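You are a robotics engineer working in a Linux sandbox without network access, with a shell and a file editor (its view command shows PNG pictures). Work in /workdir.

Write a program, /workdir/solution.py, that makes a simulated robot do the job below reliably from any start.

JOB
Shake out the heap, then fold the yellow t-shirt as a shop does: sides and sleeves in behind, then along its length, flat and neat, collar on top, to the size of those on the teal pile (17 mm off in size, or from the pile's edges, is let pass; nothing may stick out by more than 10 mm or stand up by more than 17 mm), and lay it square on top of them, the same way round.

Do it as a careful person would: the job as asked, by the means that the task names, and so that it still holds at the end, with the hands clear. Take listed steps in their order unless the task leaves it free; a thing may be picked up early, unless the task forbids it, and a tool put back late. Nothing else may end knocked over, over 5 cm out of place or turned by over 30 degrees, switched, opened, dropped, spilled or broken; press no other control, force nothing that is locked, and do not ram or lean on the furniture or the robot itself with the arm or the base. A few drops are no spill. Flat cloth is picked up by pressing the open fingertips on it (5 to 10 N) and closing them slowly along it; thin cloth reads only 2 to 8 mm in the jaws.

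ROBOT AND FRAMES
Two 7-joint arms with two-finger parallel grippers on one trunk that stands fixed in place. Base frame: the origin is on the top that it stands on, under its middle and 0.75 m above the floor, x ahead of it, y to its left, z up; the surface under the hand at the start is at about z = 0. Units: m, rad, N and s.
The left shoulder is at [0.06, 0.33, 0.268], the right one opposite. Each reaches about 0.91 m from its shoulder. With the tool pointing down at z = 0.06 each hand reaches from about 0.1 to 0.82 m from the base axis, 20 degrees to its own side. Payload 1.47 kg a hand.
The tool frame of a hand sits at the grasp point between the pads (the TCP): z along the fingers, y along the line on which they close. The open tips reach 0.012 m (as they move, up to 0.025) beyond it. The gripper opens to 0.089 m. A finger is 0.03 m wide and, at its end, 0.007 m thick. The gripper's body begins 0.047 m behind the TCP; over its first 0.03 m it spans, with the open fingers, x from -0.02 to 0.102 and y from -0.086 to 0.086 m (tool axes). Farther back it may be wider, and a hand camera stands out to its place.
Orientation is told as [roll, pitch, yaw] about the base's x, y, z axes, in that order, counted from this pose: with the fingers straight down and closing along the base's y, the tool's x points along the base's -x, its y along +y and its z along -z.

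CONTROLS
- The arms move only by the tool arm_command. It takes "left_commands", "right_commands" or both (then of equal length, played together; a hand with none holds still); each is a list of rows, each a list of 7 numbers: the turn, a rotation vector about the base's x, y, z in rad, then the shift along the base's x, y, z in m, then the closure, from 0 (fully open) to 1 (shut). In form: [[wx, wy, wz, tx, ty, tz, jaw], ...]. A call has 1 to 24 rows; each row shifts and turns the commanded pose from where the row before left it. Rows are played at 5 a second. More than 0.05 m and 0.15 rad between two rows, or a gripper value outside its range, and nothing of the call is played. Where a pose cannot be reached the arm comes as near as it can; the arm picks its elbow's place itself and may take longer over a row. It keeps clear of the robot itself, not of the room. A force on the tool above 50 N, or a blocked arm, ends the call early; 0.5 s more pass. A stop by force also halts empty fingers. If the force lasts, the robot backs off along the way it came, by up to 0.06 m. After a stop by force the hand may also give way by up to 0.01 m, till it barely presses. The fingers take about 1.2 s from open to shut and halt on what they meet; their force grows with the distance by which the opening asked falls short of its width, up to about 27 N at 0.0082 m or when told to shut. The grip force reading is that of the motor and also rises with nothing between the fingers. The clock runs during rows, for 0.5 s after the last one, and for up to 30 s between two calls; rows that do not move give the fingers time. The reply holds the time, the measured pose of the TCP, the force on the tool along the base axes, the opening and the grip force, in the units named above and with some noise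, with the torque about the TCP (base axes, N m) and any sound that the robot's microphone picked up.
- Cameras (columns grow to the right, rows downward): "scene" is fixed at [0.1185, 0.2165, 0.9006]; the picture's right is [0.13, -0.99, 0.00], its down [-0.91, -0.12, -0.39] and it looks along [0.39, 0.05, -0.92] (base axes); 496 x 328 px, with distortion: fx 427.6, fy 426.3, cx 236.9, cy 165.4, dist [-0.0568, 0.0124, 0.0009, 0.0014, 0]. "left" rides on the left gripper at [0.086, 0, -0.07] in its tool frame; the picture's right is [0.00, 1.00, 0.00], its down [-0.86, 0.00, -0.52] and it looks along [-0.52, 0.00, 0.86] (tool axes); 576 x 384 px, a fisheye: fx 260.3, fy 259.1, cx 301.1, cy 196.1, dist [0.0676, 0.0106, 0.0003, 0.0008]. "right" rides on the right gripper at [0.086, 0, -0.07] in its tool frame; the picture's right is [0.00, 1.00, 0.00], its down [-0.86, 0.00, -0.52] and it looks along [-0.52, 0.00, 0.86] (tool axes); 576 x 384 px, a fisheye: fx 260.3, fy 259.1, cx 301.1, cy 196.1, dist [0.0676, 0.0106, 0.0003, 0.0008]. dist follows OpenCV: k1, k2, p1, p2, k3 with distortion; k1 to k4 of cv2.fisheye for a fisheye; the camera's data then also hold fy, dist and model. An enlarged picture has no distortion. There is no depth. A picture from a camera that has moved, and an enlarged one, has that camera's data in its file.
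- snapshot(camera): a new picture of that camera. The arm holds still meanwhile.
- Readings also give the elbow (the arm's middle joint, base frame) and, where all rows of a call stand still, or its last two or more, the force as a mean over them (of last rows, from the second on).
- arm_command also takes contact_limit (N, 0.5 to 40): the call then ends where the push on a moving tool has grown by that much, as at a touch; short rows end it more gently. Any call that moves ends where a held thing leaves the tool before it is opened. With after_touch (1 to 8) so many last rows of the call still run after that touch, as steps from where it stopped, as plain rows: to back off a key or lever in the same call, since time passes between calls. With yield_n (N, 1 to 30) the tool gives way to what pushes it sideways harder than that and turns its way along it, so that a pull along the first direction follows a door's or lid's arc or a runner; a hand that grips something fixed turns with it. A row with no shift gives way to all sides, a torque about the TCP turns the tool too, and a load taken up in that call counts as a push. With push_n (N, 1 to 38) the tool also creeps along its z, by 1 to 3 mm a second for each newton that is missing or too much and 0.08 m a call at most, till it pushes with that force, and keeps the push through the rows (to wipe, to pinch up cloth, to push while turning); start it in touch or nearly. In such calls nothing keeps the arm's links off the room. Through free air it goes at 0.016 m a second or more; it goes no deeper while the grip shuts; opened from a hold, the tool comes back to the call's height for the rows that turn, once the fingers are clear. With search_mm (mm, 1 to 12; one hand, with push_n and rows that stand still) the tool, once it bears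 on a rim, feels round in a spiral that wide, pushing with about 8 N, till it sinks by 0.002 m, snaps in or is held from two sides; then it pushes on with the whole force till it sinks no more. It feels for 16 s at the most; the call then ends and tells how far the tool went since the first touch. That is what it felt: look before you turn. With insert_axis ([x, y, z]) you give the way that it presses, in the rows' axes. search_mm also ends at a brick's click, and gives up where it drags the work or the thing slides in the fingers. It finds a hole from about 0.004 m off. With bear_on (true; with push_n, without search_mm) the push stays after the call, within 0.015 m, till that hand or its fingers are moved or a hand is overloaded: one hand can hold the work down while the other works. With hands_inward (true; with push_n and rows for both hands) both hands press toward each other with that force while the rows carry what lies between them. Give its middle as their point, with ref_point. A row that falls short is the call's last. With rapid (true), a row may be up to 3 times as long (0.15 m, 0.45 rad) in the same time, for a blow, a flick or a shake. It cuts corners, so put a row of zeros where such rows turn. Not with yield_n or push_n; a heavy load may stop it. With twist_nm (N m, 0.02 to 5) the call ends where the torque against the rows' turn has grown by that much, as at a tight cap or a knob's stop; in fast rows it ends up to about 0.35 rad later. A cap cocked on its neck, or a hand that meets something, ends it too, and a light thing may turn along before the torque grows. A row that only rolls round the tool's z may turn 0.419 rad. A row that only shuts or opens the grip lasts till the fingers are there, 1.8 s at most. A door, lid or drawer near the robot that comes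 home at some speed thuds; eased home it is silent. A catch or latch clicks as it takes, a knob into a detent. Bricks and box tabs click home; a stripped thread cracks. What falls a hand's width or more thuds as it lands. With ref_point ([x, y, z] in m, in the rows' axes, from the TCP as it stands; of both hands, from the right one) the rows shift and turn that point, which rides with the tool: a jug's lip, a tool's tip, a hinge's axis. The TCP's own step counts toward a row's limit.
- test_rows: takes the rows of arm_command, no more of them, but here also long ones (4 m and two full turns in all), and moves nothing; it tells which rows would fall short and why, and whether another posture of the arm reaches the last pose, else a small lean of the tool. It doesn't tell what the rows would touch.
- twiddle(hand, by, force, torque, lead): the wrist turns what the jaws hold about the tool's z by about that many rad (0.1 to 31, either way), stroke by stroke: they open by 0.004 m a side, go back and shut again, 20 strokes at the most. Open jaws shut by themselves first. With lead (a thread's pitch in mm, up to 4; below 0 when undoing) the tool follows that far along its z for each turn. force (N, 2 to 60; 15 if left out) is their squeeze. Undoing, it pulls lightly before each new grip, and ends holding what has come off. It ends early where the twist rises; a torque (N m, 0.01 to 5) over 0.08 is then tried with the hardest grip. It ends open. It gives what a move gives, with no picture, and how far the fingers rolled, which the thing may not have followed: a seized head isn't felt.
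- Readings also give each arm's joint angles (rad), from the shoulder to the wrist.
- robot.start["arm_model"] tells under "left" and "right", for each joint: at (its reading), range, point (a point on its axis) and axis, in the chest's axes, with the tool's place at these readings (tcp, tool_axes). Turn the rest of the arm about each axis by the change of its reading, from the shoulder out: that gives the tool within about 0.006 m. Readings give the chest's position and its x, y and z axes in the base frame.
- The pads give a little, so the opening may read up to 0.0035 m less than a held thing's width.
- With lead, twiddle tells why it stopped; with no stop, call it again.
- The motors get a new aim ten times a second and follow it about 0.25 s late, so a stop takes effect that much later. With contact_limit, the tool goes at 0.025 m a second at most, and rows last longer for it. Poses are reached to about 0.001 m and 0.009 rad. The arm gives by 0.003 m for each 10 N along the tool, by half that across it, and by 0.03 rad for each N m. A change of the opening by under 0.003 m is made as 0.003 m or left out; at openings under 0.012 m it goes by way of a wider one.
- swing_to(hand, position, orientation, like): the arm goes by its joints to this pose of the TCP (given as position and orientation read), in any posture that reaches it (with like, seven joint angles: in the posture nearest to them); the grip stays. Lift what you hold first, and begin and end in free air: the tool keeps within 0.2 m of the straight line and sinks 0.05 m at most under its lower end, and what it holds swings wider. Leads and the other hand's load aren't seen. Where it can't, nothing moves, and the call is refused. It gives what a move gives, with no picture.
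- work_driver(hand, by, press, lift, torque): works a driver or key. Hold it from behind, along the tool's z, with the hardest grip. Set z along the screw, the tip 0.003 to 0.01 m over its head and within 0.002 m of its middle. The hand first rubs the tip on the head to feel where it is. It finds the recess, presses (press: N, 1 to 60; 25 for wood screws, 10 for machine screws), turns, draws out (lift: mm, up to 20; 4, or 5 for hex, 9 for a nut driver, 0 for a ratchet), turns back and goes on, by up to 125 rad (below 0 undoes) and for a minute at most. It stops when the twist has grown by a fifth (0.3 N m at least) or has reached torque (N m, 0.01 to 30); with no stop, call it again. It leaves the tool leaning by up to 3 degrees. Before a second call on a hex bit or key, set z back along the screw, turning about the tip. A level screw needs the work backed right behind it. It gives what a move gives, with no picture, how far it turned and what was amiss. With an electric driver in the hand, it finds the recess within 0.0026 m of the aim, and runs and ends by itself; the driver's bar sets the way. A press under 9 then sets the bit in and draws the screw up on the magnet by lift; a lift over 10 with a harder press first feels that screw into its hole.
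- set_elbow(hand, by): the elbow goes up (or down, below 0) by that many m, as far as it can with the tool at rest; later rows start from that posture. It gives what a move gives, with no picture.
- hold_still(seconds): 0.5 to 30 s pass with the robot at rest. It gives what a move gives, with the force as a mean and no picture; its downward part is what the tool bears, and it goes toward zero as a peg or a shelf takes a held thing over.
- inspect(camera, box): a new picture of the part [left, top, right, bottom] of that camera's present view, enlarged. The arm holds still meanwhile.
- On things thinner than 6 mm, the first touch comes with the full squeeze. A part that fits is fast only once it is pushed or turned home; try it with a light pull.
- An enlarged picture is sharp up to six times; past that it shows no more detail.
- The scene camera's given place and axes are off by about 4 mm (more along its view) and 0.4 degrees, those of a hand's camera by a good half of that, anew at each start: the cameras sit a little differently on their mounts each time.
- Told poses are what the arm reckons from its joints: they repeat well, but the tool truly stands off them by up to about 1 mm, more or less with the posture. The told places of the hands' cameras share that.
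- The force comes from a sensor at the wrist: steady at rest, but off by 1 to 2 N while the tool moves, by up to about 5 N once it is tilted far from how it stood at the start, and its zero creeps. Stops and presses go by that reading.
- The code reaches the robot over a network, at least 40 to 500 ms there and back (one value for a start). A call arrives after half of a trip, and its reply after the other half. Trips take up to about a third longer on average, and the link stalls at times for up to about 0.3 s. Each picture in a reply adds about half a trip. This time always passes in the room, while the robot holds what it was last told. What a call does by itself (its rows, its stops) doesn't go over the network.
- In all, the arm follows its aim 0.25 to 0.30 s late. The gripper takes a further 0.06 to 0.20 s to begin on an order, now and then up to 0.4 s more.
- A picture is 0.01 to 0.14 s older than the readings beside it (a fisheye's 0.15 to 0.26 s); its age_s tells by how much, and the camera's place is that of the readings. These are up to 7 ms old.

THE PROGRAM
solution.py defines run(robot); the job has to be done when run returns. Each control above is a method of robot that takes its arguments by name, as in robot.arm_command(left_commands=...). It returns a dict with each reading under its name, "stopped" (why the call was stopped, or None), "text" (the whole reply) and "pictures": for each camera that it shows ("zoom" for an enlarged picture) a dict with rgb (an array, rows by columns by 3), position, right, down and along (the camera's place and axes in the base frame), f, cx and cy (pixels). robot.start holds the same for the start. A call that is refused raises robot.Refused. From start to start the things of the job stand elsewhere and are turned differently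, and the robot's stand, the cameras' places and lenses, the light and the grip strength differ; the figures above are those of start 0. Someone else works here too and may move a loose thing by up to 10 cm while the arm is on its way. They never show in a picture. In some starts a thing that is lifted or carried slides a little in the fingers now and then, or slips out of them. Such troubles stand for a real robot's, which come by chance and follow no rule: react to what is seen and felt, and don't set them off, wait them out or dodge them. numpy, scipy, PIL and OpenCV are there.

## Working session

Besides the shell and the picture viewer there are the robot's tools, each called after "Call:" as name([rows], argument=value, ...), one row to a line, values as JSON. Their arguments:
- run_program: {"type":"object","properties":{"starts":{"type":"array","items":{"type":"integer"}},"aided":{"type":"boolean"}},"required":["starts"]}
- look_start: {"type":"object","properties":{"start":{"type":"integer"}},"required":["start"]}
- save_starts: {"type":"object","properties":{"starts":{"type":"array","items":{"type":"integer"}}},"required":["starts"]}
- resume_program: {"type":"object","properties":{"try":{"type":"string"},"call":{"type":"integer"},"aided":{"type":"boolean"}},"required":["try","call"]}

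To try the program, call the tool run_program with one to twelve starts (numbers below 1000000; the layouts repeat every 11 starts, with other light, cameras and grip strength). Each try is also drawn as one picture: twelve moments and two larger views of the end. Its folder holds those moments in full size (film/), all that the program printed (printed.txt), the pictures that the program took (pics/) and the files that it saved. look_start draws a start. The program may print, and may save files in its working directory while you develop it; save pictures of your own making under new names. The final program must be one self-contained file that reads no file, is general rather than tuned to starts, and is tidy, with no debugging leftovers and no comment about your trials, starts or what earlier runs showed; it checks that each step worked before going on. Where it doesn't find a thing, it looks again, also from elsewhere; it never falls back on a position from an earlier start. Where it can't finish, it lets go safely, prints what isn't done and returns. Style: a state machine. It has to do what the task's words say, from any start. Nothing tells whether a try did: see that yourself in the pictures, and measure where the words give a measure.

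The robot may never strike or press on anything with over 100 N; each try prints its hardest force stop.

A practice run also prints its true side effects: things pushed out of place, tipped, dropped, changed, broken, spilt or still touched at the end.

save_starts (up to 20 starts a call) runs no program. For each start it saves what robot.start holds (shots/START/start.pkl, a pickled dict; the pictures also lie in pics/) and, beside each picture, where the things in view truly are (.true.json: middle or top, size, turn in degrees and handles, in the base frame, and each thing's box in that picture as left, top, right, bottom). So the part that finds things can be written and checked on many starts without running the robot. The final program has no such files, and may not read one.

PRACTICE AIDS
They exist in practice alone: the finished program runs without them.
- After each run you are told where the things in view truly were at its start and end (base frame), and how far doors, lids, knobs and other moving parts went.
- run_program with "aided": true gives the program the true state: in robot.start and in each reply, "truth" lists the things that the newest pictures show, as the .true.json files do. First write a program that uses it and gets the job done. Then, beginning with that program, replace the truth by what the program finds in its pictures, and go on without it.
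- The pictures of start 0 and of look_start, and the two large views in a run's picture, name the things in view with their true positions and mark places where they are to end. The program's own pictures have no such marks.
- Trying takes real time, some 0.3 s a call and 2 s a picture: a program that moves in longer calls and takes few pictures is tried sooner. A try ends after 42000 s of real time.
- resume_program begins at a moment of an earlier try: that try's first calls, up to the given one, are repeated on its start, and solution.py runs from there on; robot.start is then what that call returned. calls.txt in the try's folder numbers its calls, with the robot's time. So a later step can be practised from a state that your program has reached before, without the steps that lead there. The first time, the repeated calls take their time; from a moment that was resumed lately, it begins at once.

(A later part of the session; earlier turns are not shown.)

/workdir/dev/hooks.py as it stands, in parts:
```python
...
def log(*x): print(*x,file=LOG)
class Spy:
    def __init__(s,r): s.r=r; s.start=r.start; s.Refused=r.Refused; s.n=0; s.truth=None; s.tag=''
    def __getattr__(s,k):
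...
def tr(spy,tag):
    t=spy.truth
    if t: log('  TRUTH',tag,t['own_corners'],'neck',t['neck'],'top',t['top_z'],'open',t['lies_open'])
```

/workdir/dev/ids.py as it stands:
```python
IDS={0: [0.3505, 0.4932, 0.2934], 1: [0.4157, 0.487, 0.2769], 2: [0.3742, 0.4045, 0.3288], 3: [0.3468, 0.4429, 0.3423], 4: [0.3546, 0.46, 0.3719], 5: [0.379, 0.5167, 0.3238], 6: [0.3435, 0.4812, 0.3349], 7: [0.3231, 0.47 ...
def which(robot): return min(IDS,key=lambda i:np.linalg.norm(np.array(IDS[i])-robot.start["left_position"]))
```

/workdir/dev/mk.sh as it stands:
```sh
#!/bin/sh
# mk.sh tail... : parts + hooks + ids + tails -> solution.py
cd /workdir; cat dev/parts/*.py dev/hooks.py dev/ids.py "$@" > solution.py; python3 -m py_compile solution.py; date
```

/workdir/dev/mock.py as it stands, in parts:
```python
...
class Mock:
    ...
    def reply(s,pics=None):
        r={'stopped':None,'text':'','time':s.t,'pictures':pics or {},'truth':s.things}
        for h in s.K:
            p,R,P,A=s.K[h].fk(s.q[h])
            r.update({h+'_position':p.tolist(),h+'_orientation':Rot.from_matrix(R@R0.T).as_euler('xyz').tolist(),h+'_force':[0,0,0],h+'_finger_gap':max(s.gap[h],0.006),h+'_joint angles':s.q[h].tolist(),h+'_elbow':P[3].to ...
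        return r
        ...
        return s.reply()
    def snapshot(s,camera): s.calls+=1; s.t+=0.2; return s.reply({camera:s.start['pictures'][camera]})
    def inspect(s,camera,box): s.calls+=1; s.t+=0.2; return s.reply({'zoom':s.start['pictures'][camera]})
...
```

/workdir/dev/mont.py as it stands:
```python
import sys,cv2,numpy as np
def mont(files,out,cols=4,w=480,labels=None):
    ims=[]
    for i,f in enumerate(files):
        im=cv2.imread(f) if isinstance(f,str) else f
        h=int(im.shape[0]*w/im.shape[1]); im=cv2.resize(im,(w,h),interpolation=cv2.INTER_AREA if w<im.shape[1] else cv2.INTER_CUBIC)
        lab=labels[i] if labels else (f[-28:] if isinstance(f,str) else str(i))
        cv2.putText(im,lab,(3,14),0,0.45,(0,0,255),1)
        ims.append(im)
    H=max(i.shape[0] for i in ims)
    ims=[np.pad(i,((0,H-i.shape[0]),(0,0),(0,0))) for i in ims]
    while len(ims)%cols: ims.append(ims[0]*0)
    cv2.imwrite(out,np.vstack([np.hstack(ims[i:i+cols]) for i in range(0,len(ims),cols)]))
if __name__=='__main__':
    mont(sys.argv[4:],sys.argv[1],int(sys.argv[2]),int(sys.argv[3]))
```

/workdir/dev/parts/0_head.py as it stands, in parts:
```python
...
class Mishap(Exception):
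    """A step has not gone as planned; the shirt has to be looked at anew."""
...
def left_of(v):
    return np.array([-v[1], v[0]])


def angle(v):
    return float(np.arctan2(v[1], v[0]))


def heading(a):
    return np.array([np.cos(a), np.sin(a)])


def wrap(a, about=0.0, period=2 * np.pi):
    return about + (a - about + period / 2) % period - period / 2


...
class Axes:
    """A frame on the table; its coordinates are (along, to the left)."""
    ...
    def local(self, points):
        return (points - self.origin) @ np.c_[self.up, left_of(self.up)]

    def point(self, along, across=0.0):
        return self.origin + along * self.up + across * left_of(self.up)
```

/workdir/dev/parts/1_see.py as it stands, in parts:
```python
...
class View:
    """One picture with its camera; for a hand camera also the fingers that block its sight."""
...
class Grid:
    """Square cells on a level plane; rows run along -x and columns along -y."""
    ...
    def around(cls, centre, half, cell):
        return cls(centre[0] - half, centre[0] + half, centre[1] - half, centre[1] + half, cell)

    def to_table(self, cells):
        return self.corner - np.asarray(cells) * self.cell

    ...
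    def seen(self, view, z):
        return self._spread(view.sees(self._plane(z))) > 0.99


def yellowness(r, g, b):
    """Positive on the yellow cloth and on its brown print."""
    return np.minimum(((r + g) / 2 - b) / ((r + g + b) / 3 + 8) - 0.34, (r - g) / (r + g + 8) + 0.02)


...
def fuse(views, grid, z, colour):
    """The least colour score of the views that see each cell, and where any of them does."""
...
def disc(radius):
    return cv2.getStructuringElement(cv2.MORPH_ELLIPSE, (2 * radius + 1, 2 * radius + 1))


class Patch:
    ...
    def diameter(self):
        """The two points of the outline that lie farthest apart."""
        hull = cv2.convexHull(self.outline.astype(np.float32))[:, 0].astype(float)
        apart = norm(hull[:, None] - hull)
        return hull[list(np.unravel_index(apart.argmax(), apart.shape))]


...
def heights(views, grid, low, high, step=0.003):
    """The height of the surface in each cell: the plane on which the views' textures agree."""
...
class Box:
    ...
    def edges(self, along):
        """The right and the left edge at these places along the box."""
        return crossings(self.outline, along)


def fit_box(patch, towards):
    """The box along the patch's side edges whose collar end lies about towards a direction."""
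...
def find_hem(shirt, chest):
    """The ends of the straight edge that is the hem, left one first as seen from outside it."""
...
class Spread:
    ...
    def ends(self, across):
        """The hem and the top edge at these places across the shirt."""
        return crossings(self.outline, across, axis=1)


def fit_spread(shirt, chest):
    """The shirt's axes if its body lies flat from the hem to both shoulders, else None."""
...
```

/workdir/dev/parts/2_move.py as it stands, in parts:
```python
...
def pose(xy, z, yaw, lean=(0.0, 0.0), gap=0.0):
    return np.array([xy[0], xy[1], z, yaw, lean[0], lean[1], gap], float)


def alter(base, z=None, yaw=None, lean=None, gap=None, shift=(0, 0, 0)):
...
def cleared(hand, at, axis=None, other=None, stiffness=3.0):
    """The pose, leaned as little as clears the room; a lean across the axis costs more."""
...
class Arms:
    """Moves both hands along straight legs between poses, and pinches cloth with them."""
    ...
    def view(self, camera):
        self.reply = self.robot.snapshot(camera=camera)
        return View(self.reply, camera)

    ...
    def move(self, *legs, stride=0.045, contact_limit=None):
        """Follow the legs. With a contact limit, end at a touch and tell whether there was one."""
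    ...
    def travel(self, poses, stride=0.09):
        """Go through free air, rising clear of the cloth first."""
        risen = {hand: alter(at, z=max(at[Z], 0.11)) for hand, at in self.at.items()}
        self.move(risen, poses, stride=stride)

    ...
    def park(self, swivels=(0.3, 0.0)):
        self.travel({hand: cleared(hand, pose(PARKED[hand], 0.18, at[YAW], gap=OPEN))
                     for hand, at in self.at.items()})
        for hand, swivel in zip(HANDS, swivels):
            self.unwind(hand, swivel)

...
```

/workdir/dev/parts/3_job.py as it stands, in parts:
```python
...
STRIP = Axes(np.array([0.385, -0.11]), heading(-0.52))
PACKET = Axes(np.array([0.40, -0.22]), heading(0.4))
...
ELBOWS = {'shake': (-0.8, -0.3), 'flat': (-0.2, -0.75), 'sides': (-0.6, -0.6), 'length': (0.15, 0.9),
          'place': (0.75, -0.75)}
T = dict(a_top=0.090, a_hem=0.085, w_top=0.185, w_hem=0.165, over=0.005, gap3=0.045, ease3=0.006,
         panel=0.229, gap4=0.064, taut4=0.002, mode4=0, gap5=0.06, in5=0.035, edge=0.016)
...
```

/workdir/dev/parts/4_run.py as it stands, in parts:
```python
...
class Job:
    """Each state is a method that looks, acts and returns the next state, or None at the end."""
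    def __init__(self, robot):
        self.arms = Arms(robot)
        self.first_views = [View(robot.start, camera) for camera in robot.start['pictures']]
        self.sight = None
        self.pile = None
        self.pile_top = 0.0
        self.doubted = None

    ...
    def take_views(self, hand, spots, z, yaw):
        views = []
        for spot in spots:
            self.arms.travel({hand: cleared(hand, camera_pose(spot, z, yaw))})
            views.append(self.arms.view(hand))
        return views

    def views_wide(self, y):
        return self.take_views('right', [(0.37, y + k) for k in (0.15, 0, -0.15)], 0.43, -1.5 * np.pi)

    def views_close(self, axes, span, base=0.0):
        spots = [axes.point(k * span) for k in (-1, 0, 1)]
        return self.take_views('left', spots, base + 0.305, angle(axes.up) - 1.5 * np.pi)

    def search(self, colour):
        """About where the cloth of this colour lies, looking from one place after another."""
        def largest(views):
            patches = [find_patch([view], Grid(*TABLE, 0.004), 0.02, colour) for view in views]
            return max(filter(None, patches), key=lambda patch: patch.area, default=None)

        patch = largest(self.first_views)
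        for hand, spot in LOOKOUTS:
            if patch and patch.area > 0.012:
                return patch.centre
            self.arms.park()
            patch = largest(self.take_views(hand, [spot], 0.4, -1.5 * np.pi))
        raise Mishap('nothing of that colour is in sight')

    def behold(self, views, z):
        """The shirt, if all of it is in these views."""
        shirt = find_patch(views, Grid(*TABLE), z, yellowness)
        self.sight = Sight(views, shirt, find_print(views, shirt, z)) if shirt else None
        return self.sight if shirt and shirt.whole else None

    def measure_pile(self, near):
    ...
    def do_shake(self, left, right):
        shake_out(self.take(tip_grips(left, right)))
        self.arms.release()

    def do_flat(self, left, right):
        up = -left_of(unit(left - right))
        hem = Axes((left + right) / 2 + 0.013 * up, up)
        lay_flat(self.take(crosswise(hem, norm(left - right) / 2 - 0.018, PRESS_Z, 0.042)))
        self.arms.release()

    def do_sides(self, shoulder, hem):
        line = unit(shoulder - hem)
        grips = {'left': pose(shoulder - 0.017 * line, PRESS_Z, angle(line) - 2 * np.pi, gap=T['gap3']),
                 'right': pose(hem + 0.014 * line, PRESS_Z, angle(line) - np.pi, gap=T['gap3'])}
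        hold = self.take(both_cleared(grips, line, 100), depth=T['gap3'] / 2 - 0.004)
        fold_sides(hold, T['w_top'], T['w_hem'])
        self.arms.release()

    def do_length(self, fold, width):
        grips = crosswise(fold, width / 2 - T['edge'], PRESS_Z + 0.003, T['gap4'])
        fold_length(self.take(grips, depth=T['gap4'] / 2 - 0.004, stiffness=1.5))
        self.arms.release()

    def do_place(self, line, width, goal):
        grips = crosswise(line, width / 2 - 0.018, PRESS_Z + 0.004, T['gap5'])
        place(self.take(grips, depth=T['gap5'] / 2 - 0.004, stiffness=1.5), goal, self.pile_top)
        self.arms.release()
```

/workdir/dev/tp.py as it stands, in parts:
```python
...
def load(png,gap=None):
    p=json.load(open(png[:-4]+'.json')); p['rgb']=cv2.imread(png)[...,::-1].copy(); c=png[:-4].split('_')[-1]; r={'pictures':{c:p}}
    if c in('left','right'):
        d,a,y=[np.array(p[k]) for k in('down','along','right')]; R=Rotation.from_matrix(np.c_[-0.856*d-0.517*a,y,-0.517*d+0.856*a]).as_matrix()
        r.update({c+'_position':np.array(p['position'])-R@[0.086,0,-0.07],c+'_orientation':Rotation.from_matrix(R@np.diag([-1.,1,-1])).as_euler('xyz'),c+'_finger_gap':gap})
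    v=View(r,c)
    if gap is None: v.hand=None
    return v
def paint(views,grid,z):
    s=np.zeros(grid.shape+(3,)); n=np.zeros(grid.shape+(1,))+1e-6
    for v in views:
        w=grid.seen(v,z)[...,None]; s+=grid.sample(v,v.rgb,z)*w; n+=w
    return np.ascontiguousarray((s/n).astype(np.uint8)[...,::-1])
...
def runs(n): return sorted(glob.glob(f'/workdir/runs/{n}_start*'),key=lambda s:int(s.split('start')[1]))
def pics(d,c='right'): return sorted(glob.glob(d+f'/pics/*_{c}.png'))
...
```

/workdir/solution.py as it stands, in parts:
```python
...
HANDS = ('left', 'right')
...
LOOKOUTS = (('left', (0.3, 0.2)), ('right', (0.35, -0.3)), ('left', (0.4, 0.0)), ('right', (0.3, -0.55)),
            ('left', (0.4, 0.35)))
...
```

```bash
cd /workdir; cat > dev/m1.py <<'EOF'

def mm(v): return np.round(np.asarray(v,float)*1e3).astype(int).tolist() if np.isfinite(v).all() else np.round(np.asarray(v,float)*1e3).tolist()
def boxlog(tag,b):
    s=np.linspace(-0.47,0.47,11)*b.length; e=b.edges(s)
    log('BOX',tag,mm(b.axes.origin),'%.2f'%angle(b.axes.up),'len',mm(b.length),'wid',mm(b.width),'fill %.2f'%b.fill,'R',mm(e[:,0]),'L',mm(e[:,1]))
def main(spy,j,i):
    a=j.arms; A=np.array
    def stage(t,e=None):
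        spy.tag=t; a.park(ELBOWS.get(e,(0.3,0)))
    a.move({h:alter(at,z=0.24,shift=(-0.02,0,0)) for h,at in a.at.items()})
    stage('pile0'); j.measure_pile(Axes(j.search(tealness),heading(0))); boxlog('pile %.4f'%j.pile_top,j.pile)
    c=j.search(yellowness); stage('shake','shake'); j.behold(j.views_close(Axes(c,heading(0)),0.07),0.004); tr(spy,'start')
    D=j.sight.shirt.diameter(); D=D if (D[0]-D[1])@heading(0.8)>0 else D[::-1]; log('diam',mm(D),j.sight.shirt.whole); j.do_shake(*D)
    for k in range(3):
        stage('flat','flat'); j.behold(j.views_wide(-0.28),0.004); tr(spy,'S1'); hem=find_hem(j.sight.shirt,j.sight.chest); log('hem',hem and mm(hem),j.sight.chest,j.sight.shirt.whole)
        if hem is None: return print('no hem')
        j.do_flat(*hem)
        stage('sides','sides'); j.behold(j.views_wide(-0.26),0.004); tr(spy,'S2'); sp=fit_spread(j.sight.shirt,j.sight.chest)
        if sp: break
        log('not flat')
    else: return print('never flat')
    top,hem=sp.ends([T['a_top']])[0,1],sp.ends([T['a_hem']])[0,0]; log('spread',mm(sp.axes.origin),angle(sp.axes.up),mm(sp.ends(np.linspace(-0.12,0.12,9)).T))
    j.do_sides(sp.axes.point(top,T['a_top']),sp.axes.point(hem,T['a_hem']))
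    S=Axes(STRIP.point(0.093),left_of(STRIP.up)); stage('length','length'); j.behold(j.views_close(S,0.125),0.008); tr(spy,'S3'); b=fit_box(j.sight.shirt,S.up); boxlog('strip',b)
    s=b.length/2-T['panel']; e=b.edges([s])[0]; F=Axes(b.axes.point(s,e.mean()),b.axes.up); j.do_length(F,e[1]-e[0])
    K=Axes(PACKET.point(0.115),PACKET.up) if T['mode4']==0 else Axes(F.point(-0.01),F.up)
    stage('pile1'); j.measure_pile(j.pile.axes); boxlog('pile %.4f'%j.pile_top,j.pile)
    stage('place','place'); j.behold(j.views_close(K,0.06),0.012); tr(spy,'S4'); b=fit_box(j.sight.shirt,K.up); boxlog('packet',b)
    s=b.length/2-T['in5']; e=b.edges([s])[0]; j.do_place(Axes(b.axes.point(s,e.mean()),b.axes.up),e[1]-e[0],Axes(j.pile.axes.point(s,e.mean()),j.pile.axes.up))
    def end(tag):
        stage(tag); V=j.views_close(j.pile.axes,0.06,0.04); j.behold(V,j.pile_top+0.012); tr(spy,tag); b=fit_box(j.sight.shirt,j.pile.axes.up); boxlog(tag,b)
        log('OFF',mm(j.pile.axes.local(b.axes.origin)),'%.1f deg'%np.degrees(wrap(angle(b.axes.up)-angle(j.pile.axes.up)))); return V
    V=end('end')
    if T['pat']:
        g=Grid.around(j.pile.axes.origin,0.08,0.0015); H=heights(V,g,0.03,0.11); p=g.to_table(np.unravel_index(cv2.GaussianBlur(H,(0,0),4).argmax(),H.shape)); log('pat',mm(p),mm(np.percentile(H,[5,50,99])))
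        at=cleared('left',pose(p,0.14,angle(j.pile.axes.up)-1.5*np.pi,gap=0.02)); a.travel({'left':at})
        a.move({'left':alter(at,z=0.09)},{'left':alter(at,z=j.pile_top+0.012),'rows':5},{'left':alter(at,z=j.pile_top+0.010),'rows':3}); a.move({'left':at}); end('end2')
def run(robot):
    spy=Spy(robot); j=Job(spy); i=which(robot)
    T.update(over=[0.005,0.025][i%2],gap3=[0.036,0.05][i//2%2],ease3=[0.003,0.008][i//6],mode4=int(i%4==3),gap4=[0.064,0.05,0.075][i%3],taut4=[0.002,0.006][(i+1)//2%2],in5=[0.035,0.05][i//3%2],pat=i%2==0)
    log('variant',i,T)
    try: main(spy,j,i)
    except Exception as m:
        import traceback; log(traceback.format_exc()); print('MISHAP',spy.tag,spy.n,repr(m)[:80])
EOF
dev/mk.sh dev/m1.py
cat > dev/t3.py <<'EOF'
from tp import *
import pickle,time
class R: pass
for n in range(20):
    r=R(); r.start=pickle.load(open(f'shots/{n}/start.pkl','rb')); j=Job(r); j.arms.park=lambda *a:1/0
    th=sum([json.load(open(f'shots/{n}/pics/000_{c}.true.json'))['things'] for c in('left','right','scene')],[]); o=str(n)
    for col,k in((yellowness,'yellow'),(tealness,'folded')):
        t=[t for t in th if t['name'].startswith(k)][0]
        try: o+=' %s'%np.round((j.search(col)-t['centre'][:2])*1e3)
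        except ZeroDivisionError: o+=' search'
    print(o,end='; ')
EOF
python3 dev/t3.py
```

```text
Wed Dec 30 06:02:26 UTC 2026
0 [-6.  4.] [38. -2.]; 1 [ -5. -10.] search; 2 [-4. -7.] [ 8. -8.]; 3 [  70. -136.] [-10.  -9.]; 4 [ 1. -3.] [ 2. -4.]; 5 [-0.  1.] [-6. -9.]; 6 [ 162. -262.] [-0.  7.]; 7 [  88. -166.] [-9.  5.]; 8 [-3. -5.] [ 5. -1.]; 9 [-6.  1.] [46.  6.]; 10 [-2.  2.] [11. 16.]; 11 [-1. -9.] [14.  2.]; 12 [-2. -6.] [-3. 19.]; 13 [-6. -2.] [24. -6.]; 14 [-3. -9.] [5. 3.]; 15 [  46. -137.] [-1. -1.]; 16 [ -8. -14.] [-2.  5.]; 17 [  91. -248.] [-11.  -7.]; 18 [-3. -2.] [35.  5.]; 19 [  3. -11.] [59. 16.]; 
```

```bash
cd /workdir; cat > dev/t4.py <<'EOF'
from tp import *
import pickle
ims=[]
for n in (3,6,17):
    st=pickle.load(open(f'shots/{n}/start.pkl','rb'))
    for c in ('scene','left','right'):
        v=View(st,c); im=v.rgb[...,::-1].copy(); y=yellowness(*cv2.split(cv2.GaussianBlur(v.rgb.astype(np.float32),(0,0),0.7)))>0
        cv2.drawContours(im,cv2.findContours(y.astype(np.uint8),cv2.RETR_LIST,cv2.CHAIN_APPROX_NONE)[0],-1,(255,0,255),1); ims.append(im)
mont(ims,'view/a.png',3,380)
EOF
python3 dev/t4.py
```

```text
(no output)
```

View /workdir/view/a.png

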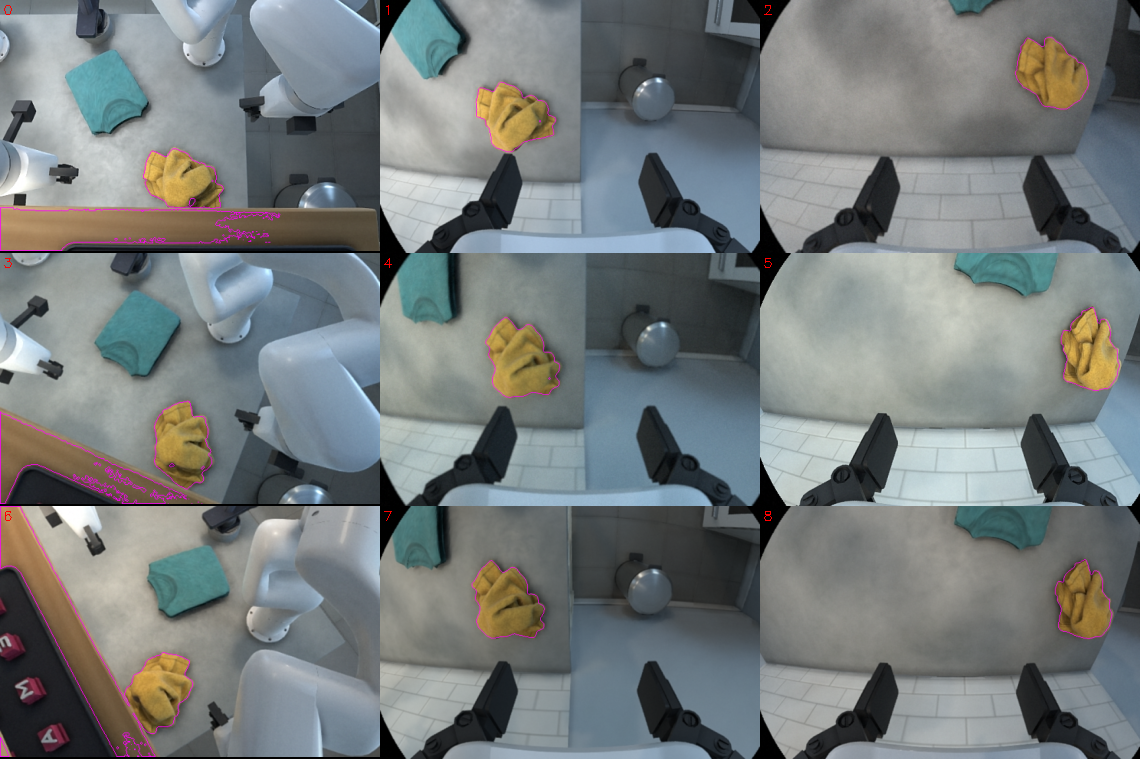

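```bash
cd /workdir; python3 - <<'EOF'
p='dev/parts/4_run.py'; s=open(p).read()
s=s.replace("self.first_views = [View(robot.start, camera) for camera in robot.start['pictures']]","self.first_views = [View(robot.start, hand) for hand in HANDS]")
s=s.replace("        patch = largest(self.first_views)\n        for hand, spot in LOOKOUTS:\n            if patch and patch.area > 0.012:\n                return patch.centre\n            self.arms.park()\n            patch = largest(self.take_views(hand, [spot], 0.4, -1.5 * np.pi))\n",
"        patch = largest(self.first_views)\n        for hand, spot in LOOKOUTS:\n            if patch and patch.area > 0.012:\n                return patch.centre\n            self.arms.park()\n            patch = largest(self.take_views(hand, [spot], 0.4, -1.5 * np.pi))\n")
open(p,'w').write(s)
EOF
python3 dev/t3.py; dev/mk.sh dev/m1.py; cat > dev/mockrun.py <<'EOF'
import sys; sys.path.insert(0,'dev')
from mock import *
g={'__name__':'__main__'}; exec(open('solution.py').read(),g)
m=Mock(1); j=g['Job'](m); a=j.arms; a.move({h:g['alter'](at,z=0.24,shift=(-0.02,0,0)) for h,at in a.at.items()})
for hand,spot in g['LOOKOUTS']:
    m.tag=str(spot); a.park(); j.take_views(hand,[spot],0.4,-1.5*np.pi)
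print(m.t)
EOF
python3 dev/mockrun.py
```

```text
0 [-6.  4.] search; 1 [ -5. -10.] search; 2 [-7. -2.] [50. 12.]; 3 [-2.  1.] [41. 23.]; 4 [ 1. -3.] [23.  9.]; 5 [-0.  1.] search; 6 [ 2. 15.] [41. 14.]; 7 [ 3. 12.] [17.  3.]; 8 [-3. -5.] search; 9 [-6.  1.] [51.  6.]; 10 [-2.  2.] search; 11 [-1. -9.] [14.  2.]; 12 [-2. -6.] [60. 20.]; 13 [-6. -2.] [21. 14.]; 14 [-3. -9.] [64. 10.]; 15 [ 1. -9.] [46. 19.]; 16 [ -8. -14.] search; 17 [ -1. -11.] search; 18 [-3. -2.] [53. 10.]; 19 [  3. -11.] search; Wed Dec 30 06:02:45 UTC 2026
29.699999999999953
```

Call:
run_program(starts=[0,1,2,3,4,5,6,7,8,9,10,11], aided=true)

```text
start 0: the program ran to its end; ended at 14 s after 7 calls; force stops 0; side effects: none; picture: runs/012_start0/film.png
truly, at the start (base frame, m): yellow t-shirt middle [0.442, 0.291, 0.032], its own corners (two of the hem, then the upper outer ends) [[0.461, 0.368, 0.001], [0.447, 0.297, 0.001], [0.333, 0.273, 0.001], [0.532, 0.321, 0.001]], the middle of its top edge [0.396, 0.218, 0.005], 21% lying open; folded teal t-shirt middle [0.214, 0.06, 0.031], turned -91.0 degrees; folded teal t-shirt middle [0.218, 0.058, 0.01], turned -91.0 degrees
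truly, at the end (base frame, m): yellow t-shirt middle [0.442, 0.291, 0.032], its own corners (two of the hem, then the upper outer ends) [[0.461, 0.368, 0.001], [0.447, 0.297, 0.001], [0.333, 0.273, 0.001], [0.532, 0.321, 0.001]], the middle of its top edge [0.396, 0.218, 0.005], 21% lying open; folded teal t-shirt middle [0.214, 0.06, 0.031], turned -91.0 degrees; folded teal t-shirt middle [0.218, 0.058, 0.01], turned -91.0 degrees; green tea towel middle [0.338, -0.809, 0.021], its own corners [[0.424, -0.912, 0.007], [0.305, -0.827, 0.001], [0.236, -0.726, 0.035], [0.451, -0.847, 0.018]], 19% lying open
MISHAP pile0 7 KeyError('time')

start 1: the program ran to its end; ended at 16 s after 7 calls; force stops 0; side effects: none; picture: runs/012_start1/film.png
truly, at the start (base frame, m): yellow t-shirt middle [0.497, 0.276, 0.032], its own corners (two of the hem, then the upper outer ends) [[0.49, 0.355, 0.001], [0.501, 0.283, 0.001], [0.4, 0.224, 0.001], [0.573, 0.334, 0.001]], the middle of its top edge [0.477, 0.192, 0.005], 21% lying open; folded teal t-shirt middle [0.2, 0.134, 0.031], turned -78.0 degrees; folded teal t-shirt middle [0.206, 0.139, 0.01], turned -78.0 degrees
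truly, at the end (base frame, m): yellow t-shirt middle [0.497, 0.276, 0.032], its own corners (two of the hem, then the upper outer ends) [[0.49, 0.355, 0.001], [0.501, 0.283, 0.001], [0.4, 0.224, 0.001], [0.573, 0.334, 0.001]], the middle of its top edge [0.477, 0.192, 0.005], 21% lying open; folded teal t-shirt middle [0.2, 0.134, 0.031], turned -78.0 degrees; folded teal t-shirt middle [0.206, 0.139, 0.01], turned -78.0 degrees; green tea towel middle [0.339, -0.809, 0.021], its own corners [[0.424, -0.912, 0.007], [0.305, -0.827, 0.001], [0.237, -0.726, 0.035], [0.452, -0.847, 0.018]], 19% lying open
MISHAP pile0 7 KeyError('time')

start 2: the program ran to its end; ended at 12 s after 6 calls; force stops 0; side effects: none; picture: runs/012_start2/film.png
truly, at the start (base frame, m): yellow t-shirt middle [0.495, 0.302, 0.032], its own corners (two of the hem, then the upper outer ends) [[0.503, 0.381, 0.001], [0.499, 0.308, 0.001], [0.389, 0.269, 0.001], [0.579, 0.343, 0.001]], the middle of its top edge [0.459, 0.223, 0.005], 21% lying open; folded teal t-shirt middle [0.206, 0.067, 0.031], turned -76.0 degrees; folded teal t-shirt middle [0.212, 0.071, 0.01], turned -76.0 degrees
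truly, at the end (base frame, m): yellow t-shirt middle [0.495, 0.302, 0.032], its own corners (two of the hem, then the upper outer ends) [[0.503, 0.381, 0.001], [0.499, 0.308, 0.001], [0.389, 0.269, 0.001], [0.579, 0.343, 0.001]], the middle of its top edge [0.459, 0.223, 0.005], 21% lying open; folded teal t-shirt middle [0.206, 0.067, 0.031], turned -76.0 degrees; folded teal t-shirt middle [0.212, 0.071, 0.01], turned -76.0 degrees; green tea towel middle [0.339, -0.809, 0.021], its own corners [[0.424, -0.912, 0.007], [0.305, -0.827, 0.001], [0.237, -0.726, 0.035], [0.452, -0.847, 0.018]], 19% lying open
MISHAP pile0 6 KeyError('time')

start 3: the program ran to its end; ended at 13 s after 6 calls; force stops 0; side effects: none; picture: runs/012_start3/film.png
truly, at the start (base frame, m): yellow t-shirt middle [0.467, 0.27, 0.032], its own corners (two of the hem, then the upper outer ends) [[0.433, 0.342, 0.001], [0.468, 0.277, 0.001], [0.393, 0.187, 0.001], [0.518, 0.349, 0.001]], the middle of its top edge [0.477, 0.183, 0.005], 20% lying open; letter tray middle [0.625, 0.29, 0.614], turned -90.0 degrees; folded teal t-shirt middle [0.21, 0.049, 0.031], turned -60.0 degrees; folded teal t-shirt middle [0.214, 0.046, 0.01], turned -60.0 degrees
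truly, at the end (base frame, m): yellow t-shirt middle [0.467, 0.27, 0.032], its own corners (two of the hem, then the upper outer ends) [[0.433, 0.342, 0.001], [0.468, 0.277, 0.001], [0.393, 0.187, 0.001], [0.518, 0.349, 0.001]], the middle of its top edge [0.477, 0.183, 0.005], 20% lying open; folded teal t-shirt middle [0.21, 0.049, 0.031], turned -60.0 degrees; folded teal t-shirt middle [0.214, 0.046, 0.01], turned -60.0 degrees; green tea towel middle [0.338, -0.809, 0.021], its own corners [[0.424, -0.912, 0.007], [0.305, -0.827, 0.001], [0.236, -0.726, 0.035], [0.451, -0.847, 0.018]], 19% lying open
MISHAP pile0 6 KeyError('time')

start 4: the program ran to its end; ended at 12 s after 6 calls; force stops 0; side effects: none; picture: runs/012_start4/film.png
truly, at the start (base frame, m): yellow t-shirt middle [0.501, 0.291, 0.032], its own corners (two of the hem, then the upper outer ends) [[0.516, 0.369, 0.001], [0.506, 0.296, 0.001], [0.394, 0.267, 0.001], [0.589, 0.325, 0.001]], the middle of its top edge [0.459, 0.215, 0.005], 21% lying open; folded teal t-shirt middle [0.235, 0.075, 0.031], turned -57.0 degrees; folded teal t-shirt middle [0.238, 0.073, 0.01], turned -57.0 degrees
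truly, at the end (base frame, m): yellow t-shirt middle [0.501, 0.291, 0.032], its own corners (two of the hem, then the upper outer ends) [[0.516, 0.369, 0.001], [0.506, 0.296, 0.001], [0.394, 0.267, 0.001], [0.589, 0.325, 0.001]], the middle of its top edge [0.459, 0.215, 0.005], 21% lying open; folded teal t-shirt middle [0.235, 0.075, 0.031], turned -57.0 degrees; folded teal t-shirt middle [0.238, 0.073, 0.01], turned -57.0 degrees; green tea towel middle [0.338, -0.809, 0.021], its own corners [[0.424, -0.912, 0.007], [0.305, -0.827, 0.001], [0.236, -0.726, 0.035], [0.451, -0.847, 0.018]], 19% lying open
MISHAP pile0 6 KeyError('time')

start 5: the program ran to its end; ended at 11 s after 7 calls; force stops 0; side effects: none; picture: runs/012_start5/film.png
truly, at the start (base frame, m): yellow t-shirt middle [0.502, 0.26, 0.032], its own corners (two of the hem, then the upper outer ends) [[0.527, 0.335, 0.001], [0.507, 0.265, 0.001], [0.392, 0.251, 0.001], [0.593, 0.282, 0.001]], the middle of its top edge [0.449, 0.191, 0.005], 20% lying open; folded teal t-shirt middle [0.228, 0.081, 0.031], turned -90.0 degrees; folded teal t-shirt middle [0.233, 0.08, 0.01], turned -90.0 degrees; letter e tile middle [0.575, 0.388, 0.626], turned -90.0 degrees; letter a tile middle [0.575, 0.339, 0.626], turned -90.0 degrees; letter k tile middle [0.625, 0.388, 0.626], turned 90.0 degrees; letter o tile middle [0.625, 0.339, 0.626], turned -90.0 degrees; letter tray middle [0.625, 0.29, 0.614], turned -90.0 degrees
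truly, at the end (base frame, m): yellow t-shirt middle [0.502, 0.26, 0.032], its own corners (two of the hem, then the upper outer ends) [[0.527, 0.335, 0.001], [0.507, 0.265, 0.001], [0.392, 0.251, 0.001], [0.593, 0.282, 0.001]], the middle of its top edge [0.449, 0.191, 0.005], 20% lying open; folded teal t-shirt middle [0.228, 0.081, 0.031], turned -90.0 degrees; folded teal t-shirt middle [0.233, 0.08, 0.01], turned -90.0 degrees; letter a tile middle [0.575, 0.339, 0.626], turned -90.0 degrees; letter e tile middle [0.575, 0.388, 0.626], turned -90.0 degrees; letter tray middle [0.625, 0.29, 0.614], turned -90.0 degrees; green tea towel middle [0.338, -0.809, 0.021], its own corners [[0.424, -0.912, 0.007], [0.305, -0.827, 0.001], [0.236, -0.726, 0.035], [0.451, -0.847, 0.018]], 19% lying open
MISHAP pile0 7 KeyError('time')

start 6: the program ran to its end; ended at 14 s after 6 calls; force stops 0; side effects: none; picture: runs/012_start6/film.png
truly, at the start (base frame, m): yellow t-shirt middle [0.441, 0.341, 0.032], its own corners (two of the hem, then the upper outer ends) [[0.449, 0.419, 0.001], [0.445, 0.347, 0.001], [0.335, 0.308, 0.001], [0.525, 0.382, 0.001]], the middle of its top edge [0.405, 0.261, 0.005], 21% lying open; folded teal t-shirt middle [0.199, 0.102, 0.031], turned -101.0 degrees; folded teal t-shirt middle [0.203, 0.093, 0.01], turned -101.0 degrees; cookie stamp block middle [0.575, 0.07, 0.632], turned -90.0 degrees; letter tray middle [0.575, 0.34, 0.614], turned -90.0 degrees; letter v tile middle [0.525, 0.242, 0.626], turned -90.0 degrees
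truly, at the end (base frame, m): yellow t-shirt middle [0.441, 0.341, 0.032], its own corners (two of the hem, then the upper outer ends) [[0.449, 0.419, 0.001], [0.445, 0.347, 0.001], [0.335, 0.308, 0.001], [0.525, 0.382, 0.001]], the middle of its top edge [0.405, 0.261, 0.005], 21% lying open; folded teal t-shirt middle [0.199, 0.102, 0.031], turned -101.0 degrees; folded teal t-shirt middle [0.203, 0.093, 0.01], turned -101.0 degrees; green tea towel middle [0.288, -0.759, 0.021], its own corners [[0.374, -0.862, 0.007], [0.255, -0.777, 0.001], [0.186, -0.676, 0.035], [0.401, -0.797, 0.018]], 19% lying open
MISHAP pile0 6 KeyError('time')

start 7: the program ran to its end; ended at 11 s after 6 calls; force stops 0; side effects: none; picture: runs/012_start7/film.png
truly, at the start (base frame, m): yellow t-shirt middle [0.52, 0.322, 0.032], its own corners (two of the hem, then the upper outer ends) [[0.505, 0.4, 0.001], [0.522, 0.329, 0.001], [0.428, 0.261, 0.001], [0.589, 0.387, 0.001]], the middle of its top edge [0.508, 0.236, 0.005], 20% lying open; cookie stamp block middle [0.625, 0.02, 0.632], turned -90.0 degrees; folded teal t-shirt middle [0.214, 0.094, 0.031], turned -76.0 degrees; folded teal t-shirt middle [0.219, 0.098, 0.01], turned -76.0 degrees; letter tray middle [0.625, 0.29, 0.614], turned -90.0 degrees
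truly, at the end (base frame, m): yellow t-shirt middle [0.52, 0.322, 0.032], its own corners (two of the hem, then the upper outer ends) [[0.505, 0.4, 0.001], [0.522, 0.329, 0.001], [0.428, 0.261, 0.001], [0.589, 0.387, 0.001]], the middle of its top edge [0.508, 0.236, 0.005], 20% lying open; folded teal t-shirt middle [0.214, 0.094, 0.031], turned -76.0 degrees; folded teal t-shirt middle [0.219, 0.098, 0.01], turned -76.0 degrees; green tea towel middle [0.338, -0.809, 0.021], its own corners [[0.424, -0.912, 0.007], [0.305, -0.827, 0.001], [0.236, -0.726, 0.035], [0.451, -0.847, 0.018]], 19% lying open
MISHAP pile0 6 KeyError('time')

start 8: the program ran to its end; ended at 14 s after 7 calls; force stops 0; side effects: none; picture: runs/012_start8/film.png
truly, at the start (base frame, m): yellow t-shirt middle [0.46, 0.289, 0.032], its own corners (two of the hem, then the upper outer ends) [[0.453, 0.368, 0.001], [0.464, 0.296, 0.001], [0.363, 0.237, 0.001], [0.536, 0.347, 0.001]], the middle of its top edge [0.44, 0.205, 0.005], 21% lying open; folded teal t-shirt middle [0.2, 0.062, 0.031], turned -76.0 degrees; folded teal t-shirt middle [0.206, 0.066, 0.01], turned -76.0 degrees
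truly, at the end (base frame, m): yellow t-shirt middle [0.46, 0.289, 0.032], its own corners (two of the hem, then the upper outer ends) [[0.453, 0.368, 0.001], [0.464, 0.296, 0.001], [0.363, 0.237, 0.001], [0.536, 0.347, 0.001]], the middle of its top edge [0.44, 0.205, 0.005], 21% lying open; folded teal t-shirt middle [0.2, 0.062, 0.031], turned -76.0 degrees; folded teal t-shirt middle [0.206, 0.066, 0.01], turned -76.0 degrees; green tea towel middle [0.339, -0.809, 0.021], its own corners [[0.424, -0.912, 0.007], [0.305, -0.827, 0.001], [0.237, -0.726, 0.035], [0.452, -0.847, 0.018]], 19% lying open
MISHAP pile0 7 KeyError('time')

start 9: the program ran to its end; ended at 12 s after 6 calls; force stops 0; side effects: none; picture: runs/012_start9/film.png
truly, at the start (base frame, m): yellow t-shirt middle [0.498, 0.285, 0.032], its own corners (two of the hem, then the upper outer ends) [[0.499, 0.364, 0.001], [0.502, 0.291, 0.001], [0.396, 0.242, 0.001], [0.578, 0.334, 0.001]], the middle of its top edge [0.47, 0.202, 0.005], 20% lying open; folded teal t-shirt middle [0.229, 0.044, 0.031], turned -79.0 degrees; folded teal t-shirt middle [0.235, 0.049, 0.01], turned -79.0 degrees
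truly, at the end (base frame, m): yellow t-shirt middle [0.498, 0.285, 0.032], its own corners (two of the hem, then the upper outer ends) [[0.499, 0.364, 0.001], [0.502, 0.291, 0.001], [0.396, 0.242, 0.001], [0.578, 0.334, 0.001]], the middle of its top edge [0.47, 0.202, 0.005], 20% lying open; folded teal t-shirt middle [0.229, 0.044, 0.031], turned -79.0 degrees; green tea towel middle [0.339, -0.809, 0.021], its own corners [[0.424, -0.912, 0.007], [0.305, -0.827, 0.001], [0.237, -0.726, 0.035], [0.452, -0.847, 0.018]], 19% lying open
MISHAP pile0 6 KeyError('time')

start 10: the program ran to its end; ended at 14 s after 7 calls; force stops 0; side effects: none; picture: runs/012_start10/film.png
truly, at the start (base frame, m): yellow t-shirt middle [0.51, 0.271, 0.032], its own corners (two of the hem, then the upper outer ends) [[0.51, 0.35, 0.001], [0.514, 0.277, 0.001], [0.409, 0.226, 0.001], [0.59, 0.321, 0.001]], the middle of its top edge [0.483, 0.188, 0.005], 21% lying open; folded teal t-shirt middle [0.258, 0.041, 0.031], turned -121.0 degrees; folded teal t-shirt middle [0.258, 0.042, 0.01], turned -121.0 degrees
truly, at the end (base frame, m): yellow t-shirt middle [0.51, 0.271, 0.032], its own corners (two of the hem, then the upper outer ends) [[0.51, 0.35, 0.001], [0.514, 0.277, 0.001], [0.409, 0.226, 0.001], [0.59, 0.321, 0.001]], the middle of its top edge [0.483, 0.188, 0.005], 21% lying open; folded teal t-shirt middle [0.258, 0.041, 0.031], turned -121.0 degrees; folded teal t-shirt middle [0.258, 0.042, 0.01], turned -121.0 degrees; green tea towel middle [0.338, -0.809, 0.021], its own corners [[0.424, -0.912, 0.007], [0.305, -0.827, 0.001], [0.236, -0.726, 0.035], [0.451, -0.847, 0.018]], 19% lying open
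MISHAP pile0 7 KeyError('time')

start 11: the program ran to its end; ended at 12 s after 6 calls; force stops 0; side effects: none; picture: runs/012_start11/film.png
truly, at the start (base frame, m): yellow t-shirt middle [0.442, 0.292, 0.032], its own corners (two of the hem, then the upper outer ends) [[0.461, 0.369, 0.001], [0.447, 0.297, 0.001], [0.333, 0.274, 0.001], [0.532, 0.321, 0.001]], the middle of its top edge [0.395, 0.218, 0.005], 21% lying open; letter v tile middle [0.575, 0.192, 0.626], turned -90.0 degrees; folded teal t-shirt middle [0.214, 0.06, 0.031], turned -91.0 degrees; folded teal t-shirt middle [0.218, 0.058, 0.01], turned -91.0 degrees; letter tray middle [0.625, 0.29, 0.614], turned -90.0 degrees
truly, at the end (base frame, m): yellow t-shirt middle [0.442, 0.292, 0.032], its own corners (two of the hem, then the upper outer ends) [[0.461, 0.369, 0.001], [0.447, 0.297, 0.001], [0.333, 0.274, 0.001], [0.532, 0.321, 0.001]], the middle of its top edge [0.395, 0.218, 0.005], 21% lying open; folded teal t-shirt middle [0.214, 0.06, 0.031], turned -91.0 degrees; green tea towel middle [0.339, -0.809, 0.021], its own corners [[0.424, -0.912, 0.007], [0.305, -0.827, 0.001], [0.237, -0.726, 0.035], [0.452, -0.847, 0.018]], 19% lying open
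MISHAP pile0 6 KeyError('time')
```

```bash
cd /workdir
python3 - <<'EOF'
p='dev/parts/2_move.py'; s=open(p).read()
s=s.replace("""        self.reply = self.robot.snapshot(camera=camera)
        return View(self.reply, camera)""","""        return View({**self.reply, 'pictures': self.robot.snapshot(camera=camera)['pictures']}, camera)""")
open(p,'w').write(s)
p='dev/hooks.py'; s=open(p).read()
import re
s=re.sub(r"            if k in\('snapshot','inspect'\): log.*\n","            if k in('snapshot','inspect'): log('PIC #%d'%s.n,s.tag,kw['camera'],s.L.get(kw['camera']+'_finger_gap'))\n",s)
s=s.replace("            else:\n                log('[","            else:\n                s.L=L; log('[").replace("s.tag=''","s.tag=''; s.L=r.start")
open(p,'w').write(s)
p='dev/mock.py'; s=open(p).read()
s=s.replace("s.t+=0.2; return s.reply({camera:s.start['pictures'][camera]})","s.t+=0.2; return {'pictures':{camera:s.start['pictures'][camera]},'text':''}")
open(p,'w').write(s)
EOF
cat > dev/smoke.py <<'EOF'
def _p(s,g): raise Mishap('smoke end')
Arms.pinch=_p
EOF
dev/mk.sh dev/m1.py dev/smoke.py
```

```text
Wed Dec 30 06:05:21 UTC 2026
```

Call:
run_program(starts=[1], aided=true)

```text
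start 1: the program ran to its end; ended at 49 s after 31 calls; force stops 0; side effects: none; picture: runs/013_start1/film.png
truly, at the start (base frame, m): yellow t-shirt middle [0.497, 0.276, 0.032], its own corners (two of the hem, then the upper outer ends) [[0.49, 0.355, 0.001], [0.501, 0.283, 0.001], [0.4, 0.224, 0.001], [0.573, 0.334, 0.001]], the middle of its top edge [0.477, 0.192, 0.005], 21% lying open; folded teal t-shirt middle [0.2, 0.134, 0.031], turned -78.0 degrees; folded teal t-shirt middle [0.206, 0.139, 0.01], turned -78.0 degrees
truly, at the end (base frame, m): yellow t-shirt middle [0.497, 0.276, 0.032], its own corners (two of the hem, then the upper outer ends) [[0.49, 0.355, 0.001], [0.501, 0.283, 0.001], [0.4, 0.224, 0.001], [0.573, 0.334, 0.001]], the middle of its top edge [0.477, 0.192, 0.005], 21% lying open; folded teal t-shirt middle [0.2, 0.134, 0.031], turned -78.0 degrees; folded teal t-shirt middle [0.206, 0.139, 0.01], turned -78.0 degrees
MISHAP shake 31 Mishap('smoke end')
```

```bash
cd /workdir; grep -v 'arm_command\|swing_to\|PIC' runs/013_start1/log.txt | cut -c1-260 | head -12; grep '^\[' runs/013_start1/log.txt | tail -1 | cut -c1-40; cat > dev/t5.py <<'EOF'
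from tp import *
import time
d=runs('013')[0]; P=pics(d,'left'); V=[load(p,0.089) for p in P[-8:-5+1][:3]] ; print(len(P))
V=[load(p,0.089) for p in P[-7:-4]]; g=Grid.around((0.2,0.134),0.17,0.0015); t=time.time(); H=heights(V,g,0,0.12); print(time.time()-t)
V2=[load(p,0.089) for p in P[-4:-1]]; g2=Grid.around((0.497,0.276),0.17,0.0015); H2=heights(V2,g2,-0.006,0.12)
cm=lambda H:cv2.applyColorMap(np.clip(H/0.12*255,0,255).astype(np.uint8),cv2.COLORMAP_TURBO)
mont([paint(V,g,0.042),cm(H),paint(V2,g2,0.02),cm(H2)],'view/a.png',4,300)
EOF
python3 dev/t5.py
```

```text
variant 1 {'a_top': 0.09, 'a_hem': 0.085, 'w_top': 0.185, 'w_hem': 0.165, 'over': 0.025, 'gap3': 0.036, 'ease3': 0.003, 'panel': 0.229, 'gap4': 0.05, 'taut4': 0.006, 'mode4': 0, 'gap5': 0.06, 'in5': 0.035, 'edge': 0.016, 'pat': False}
BOX pile 0.0265 [198, 131] 0.22 len 222 wid 182 fill 0.91 R [-82, -86, -87, -88, -89, -90, -90, -91, -90, -90, -57] L [78, 87, 86, 87, 89, 90, 90, 90, 90, 91, 60]
  TRUTH start [[0.49, 0.355, 0.001], [0.501, 0.283, 0.001], [0.4, 0.224, 0.001], [0.573, 0.334, 0.001]] neck [0.477, 0.192, 0.005] top 0.111 open 0.21
diam [[590, 345], [383, 218]] True
Traceback (most recent call last):
  File "solution.py", line 966, in run
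    try: main(spy,j,i)
         ~~~~^^^^^^^^^
  File "solution.py", line 937, in main
    D=j.sight.shirt.diameter(); D=D if (D[0]-D[1])@heading(0.8)>0 else D[::-1]; log('diam',mm(D),j.sight.shirt.whole); j.do_shake(*D)
                                                                                                                       ~~~~~~~~~~^^^^
  File "solution.py", line 874, in do_shake
[ 171s t=47.2 #29] shake arm_command 12 
12
0.14435076713562012
```

View /workdir/view/a.png

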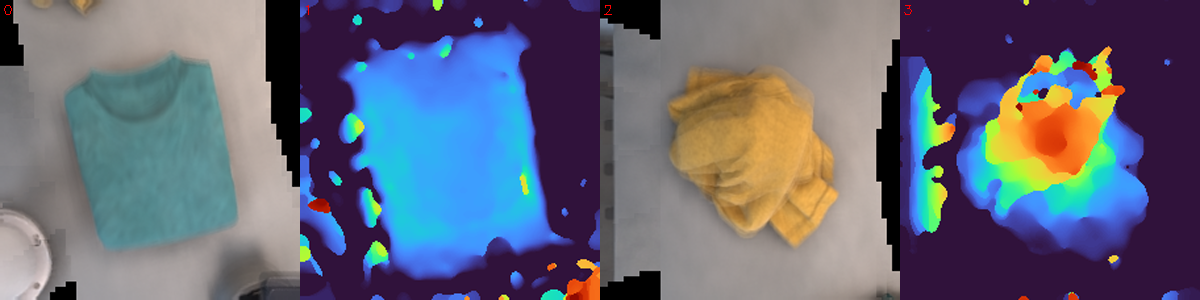

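```bash
cd /workdir; cat > dev/t5.py <<'EOF'
from tp import *
d=runs('013')[0]; P=pics(d,'left')
for k in (2,5,8):
    V=[load(p,0.089) for p in P[k:k+3]]; print([p[-12:-9] for p in P[k:k+3]],[json.load(open(p[:-4]+'.json')).get('age_s') for p in P[k:k+3]],np.round([v.position for v in V],4).tolist())
    g=Grid.around(V[1].position,0.17,0.0015); teal=fuse(V,g,0.03,tealness)[0]>0; yel=fuse(V,g,0.0,yellowness)[0]>0; seen=np.all([g.seen(v,0) for v in V],0)
    tab=(cv2.dilate((teal|yel).astype(np.uint8),disc(20))==0)&seen; top=cv2.erode(teal.astype(np.uint8),disc(15))>0
    for S in ([0,1],[1,2],[0,2]):
        H=heights([V[i] for i in S],g,-0.05,0.12,0.002); print(S,'table',np.round(np.percentile(H[tab],[25,50,75])*1e3,1),'top',np.round(np.percentile(H[top],[10,50,90])*1e3,1) if top.any() else '')
EOF
python3 dev/t5.py; cat runs/013_start1/pics/0*_left.json | tail -c 700
```

```text
['011', '013', '016'] [0.223, 0.213, 0.206] [[0.1362, 0.129, 0.3455], [0.1962, 0.1291, 0.3456], [0.2563, 0.1295, 0.3449]]
[0, 1] table [-13.9  -7.3  -1. ] top [26.5 28.7 33. ]
[1, 2] table [-14.7  -8.7  -1.4] top [20.1 25.8 29.9]
[0, 2] table [-10.2  -7.8  -4.9] top [24.1 27.7 30.5]
['018', '021', '023'] [0.198, 0.224, 0.204] [[0.14, 0.1178, 0.3452], [0.1981, 0.1304, 0.3447], [0.2568, 0.1434, 0.3454]]
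[0, 1] table [-13.6  -6.7  -0.6] top [26.2 28.4 31.5]
[1, 2] table [-17.8 -11.2  -4.5] top [20.8 24.7 28.4]
[0, 2] table [-11.6  -8.8  -5.9] top [24.2 26.8 29.6]
['030', '032', '034'] [0.217, 0.216, 0.212] [[0.4227, 0.2657, 0.3053], [0.4931, 0.2663, 0.3057], [0.5631, 0.2663, 0.3047]]
[0, 1] table [-12.6  -8.6  -5.8] top 
[1, 2] table [-11.6  -8.3  -6.2] top 
[0, 2] table [-10.2  -7.9  -5.9] top 
.0039, 0.2765, -0.961], "f": 260.3, "cx": 301.1, "cy": 196.1, "fy": 259.1, "dist": [0.0676, 0.0106, 0.0003, 0.0008], "model": "fisheye", "age_s": 0.216}{"position": [0.5631, 0.2663, 0.3047], "right": [-1.0, -0.0019, -0.0011], "down": [-0.0022, 0.9601, 0.2795], "along": [0.0006, 0.2795, -0.9601], "f": 260.3, "cx": 301.1, "cy": 196.1, "fy": 259.1, "dist": [0.0676, 0.0106, 0.0003, 0.0008], "model": "fisheye", "age_s": 0.212}{"position": [0.6543, 0.3832, 0.2055], "right": [0.5199, -0.8542, 0.0008], "down": [-0.7305, -0.4439, 0.519], "along": [-0.443, -0.2703, -0.8547], "f": 260.3, "cx": 301.1, "cy": 196.1, "fy": 259.1, "dist": [0.0676, 0.0106, 0.0003, 0.0008], "model": "fisheye", "age_s": 0.196}
```

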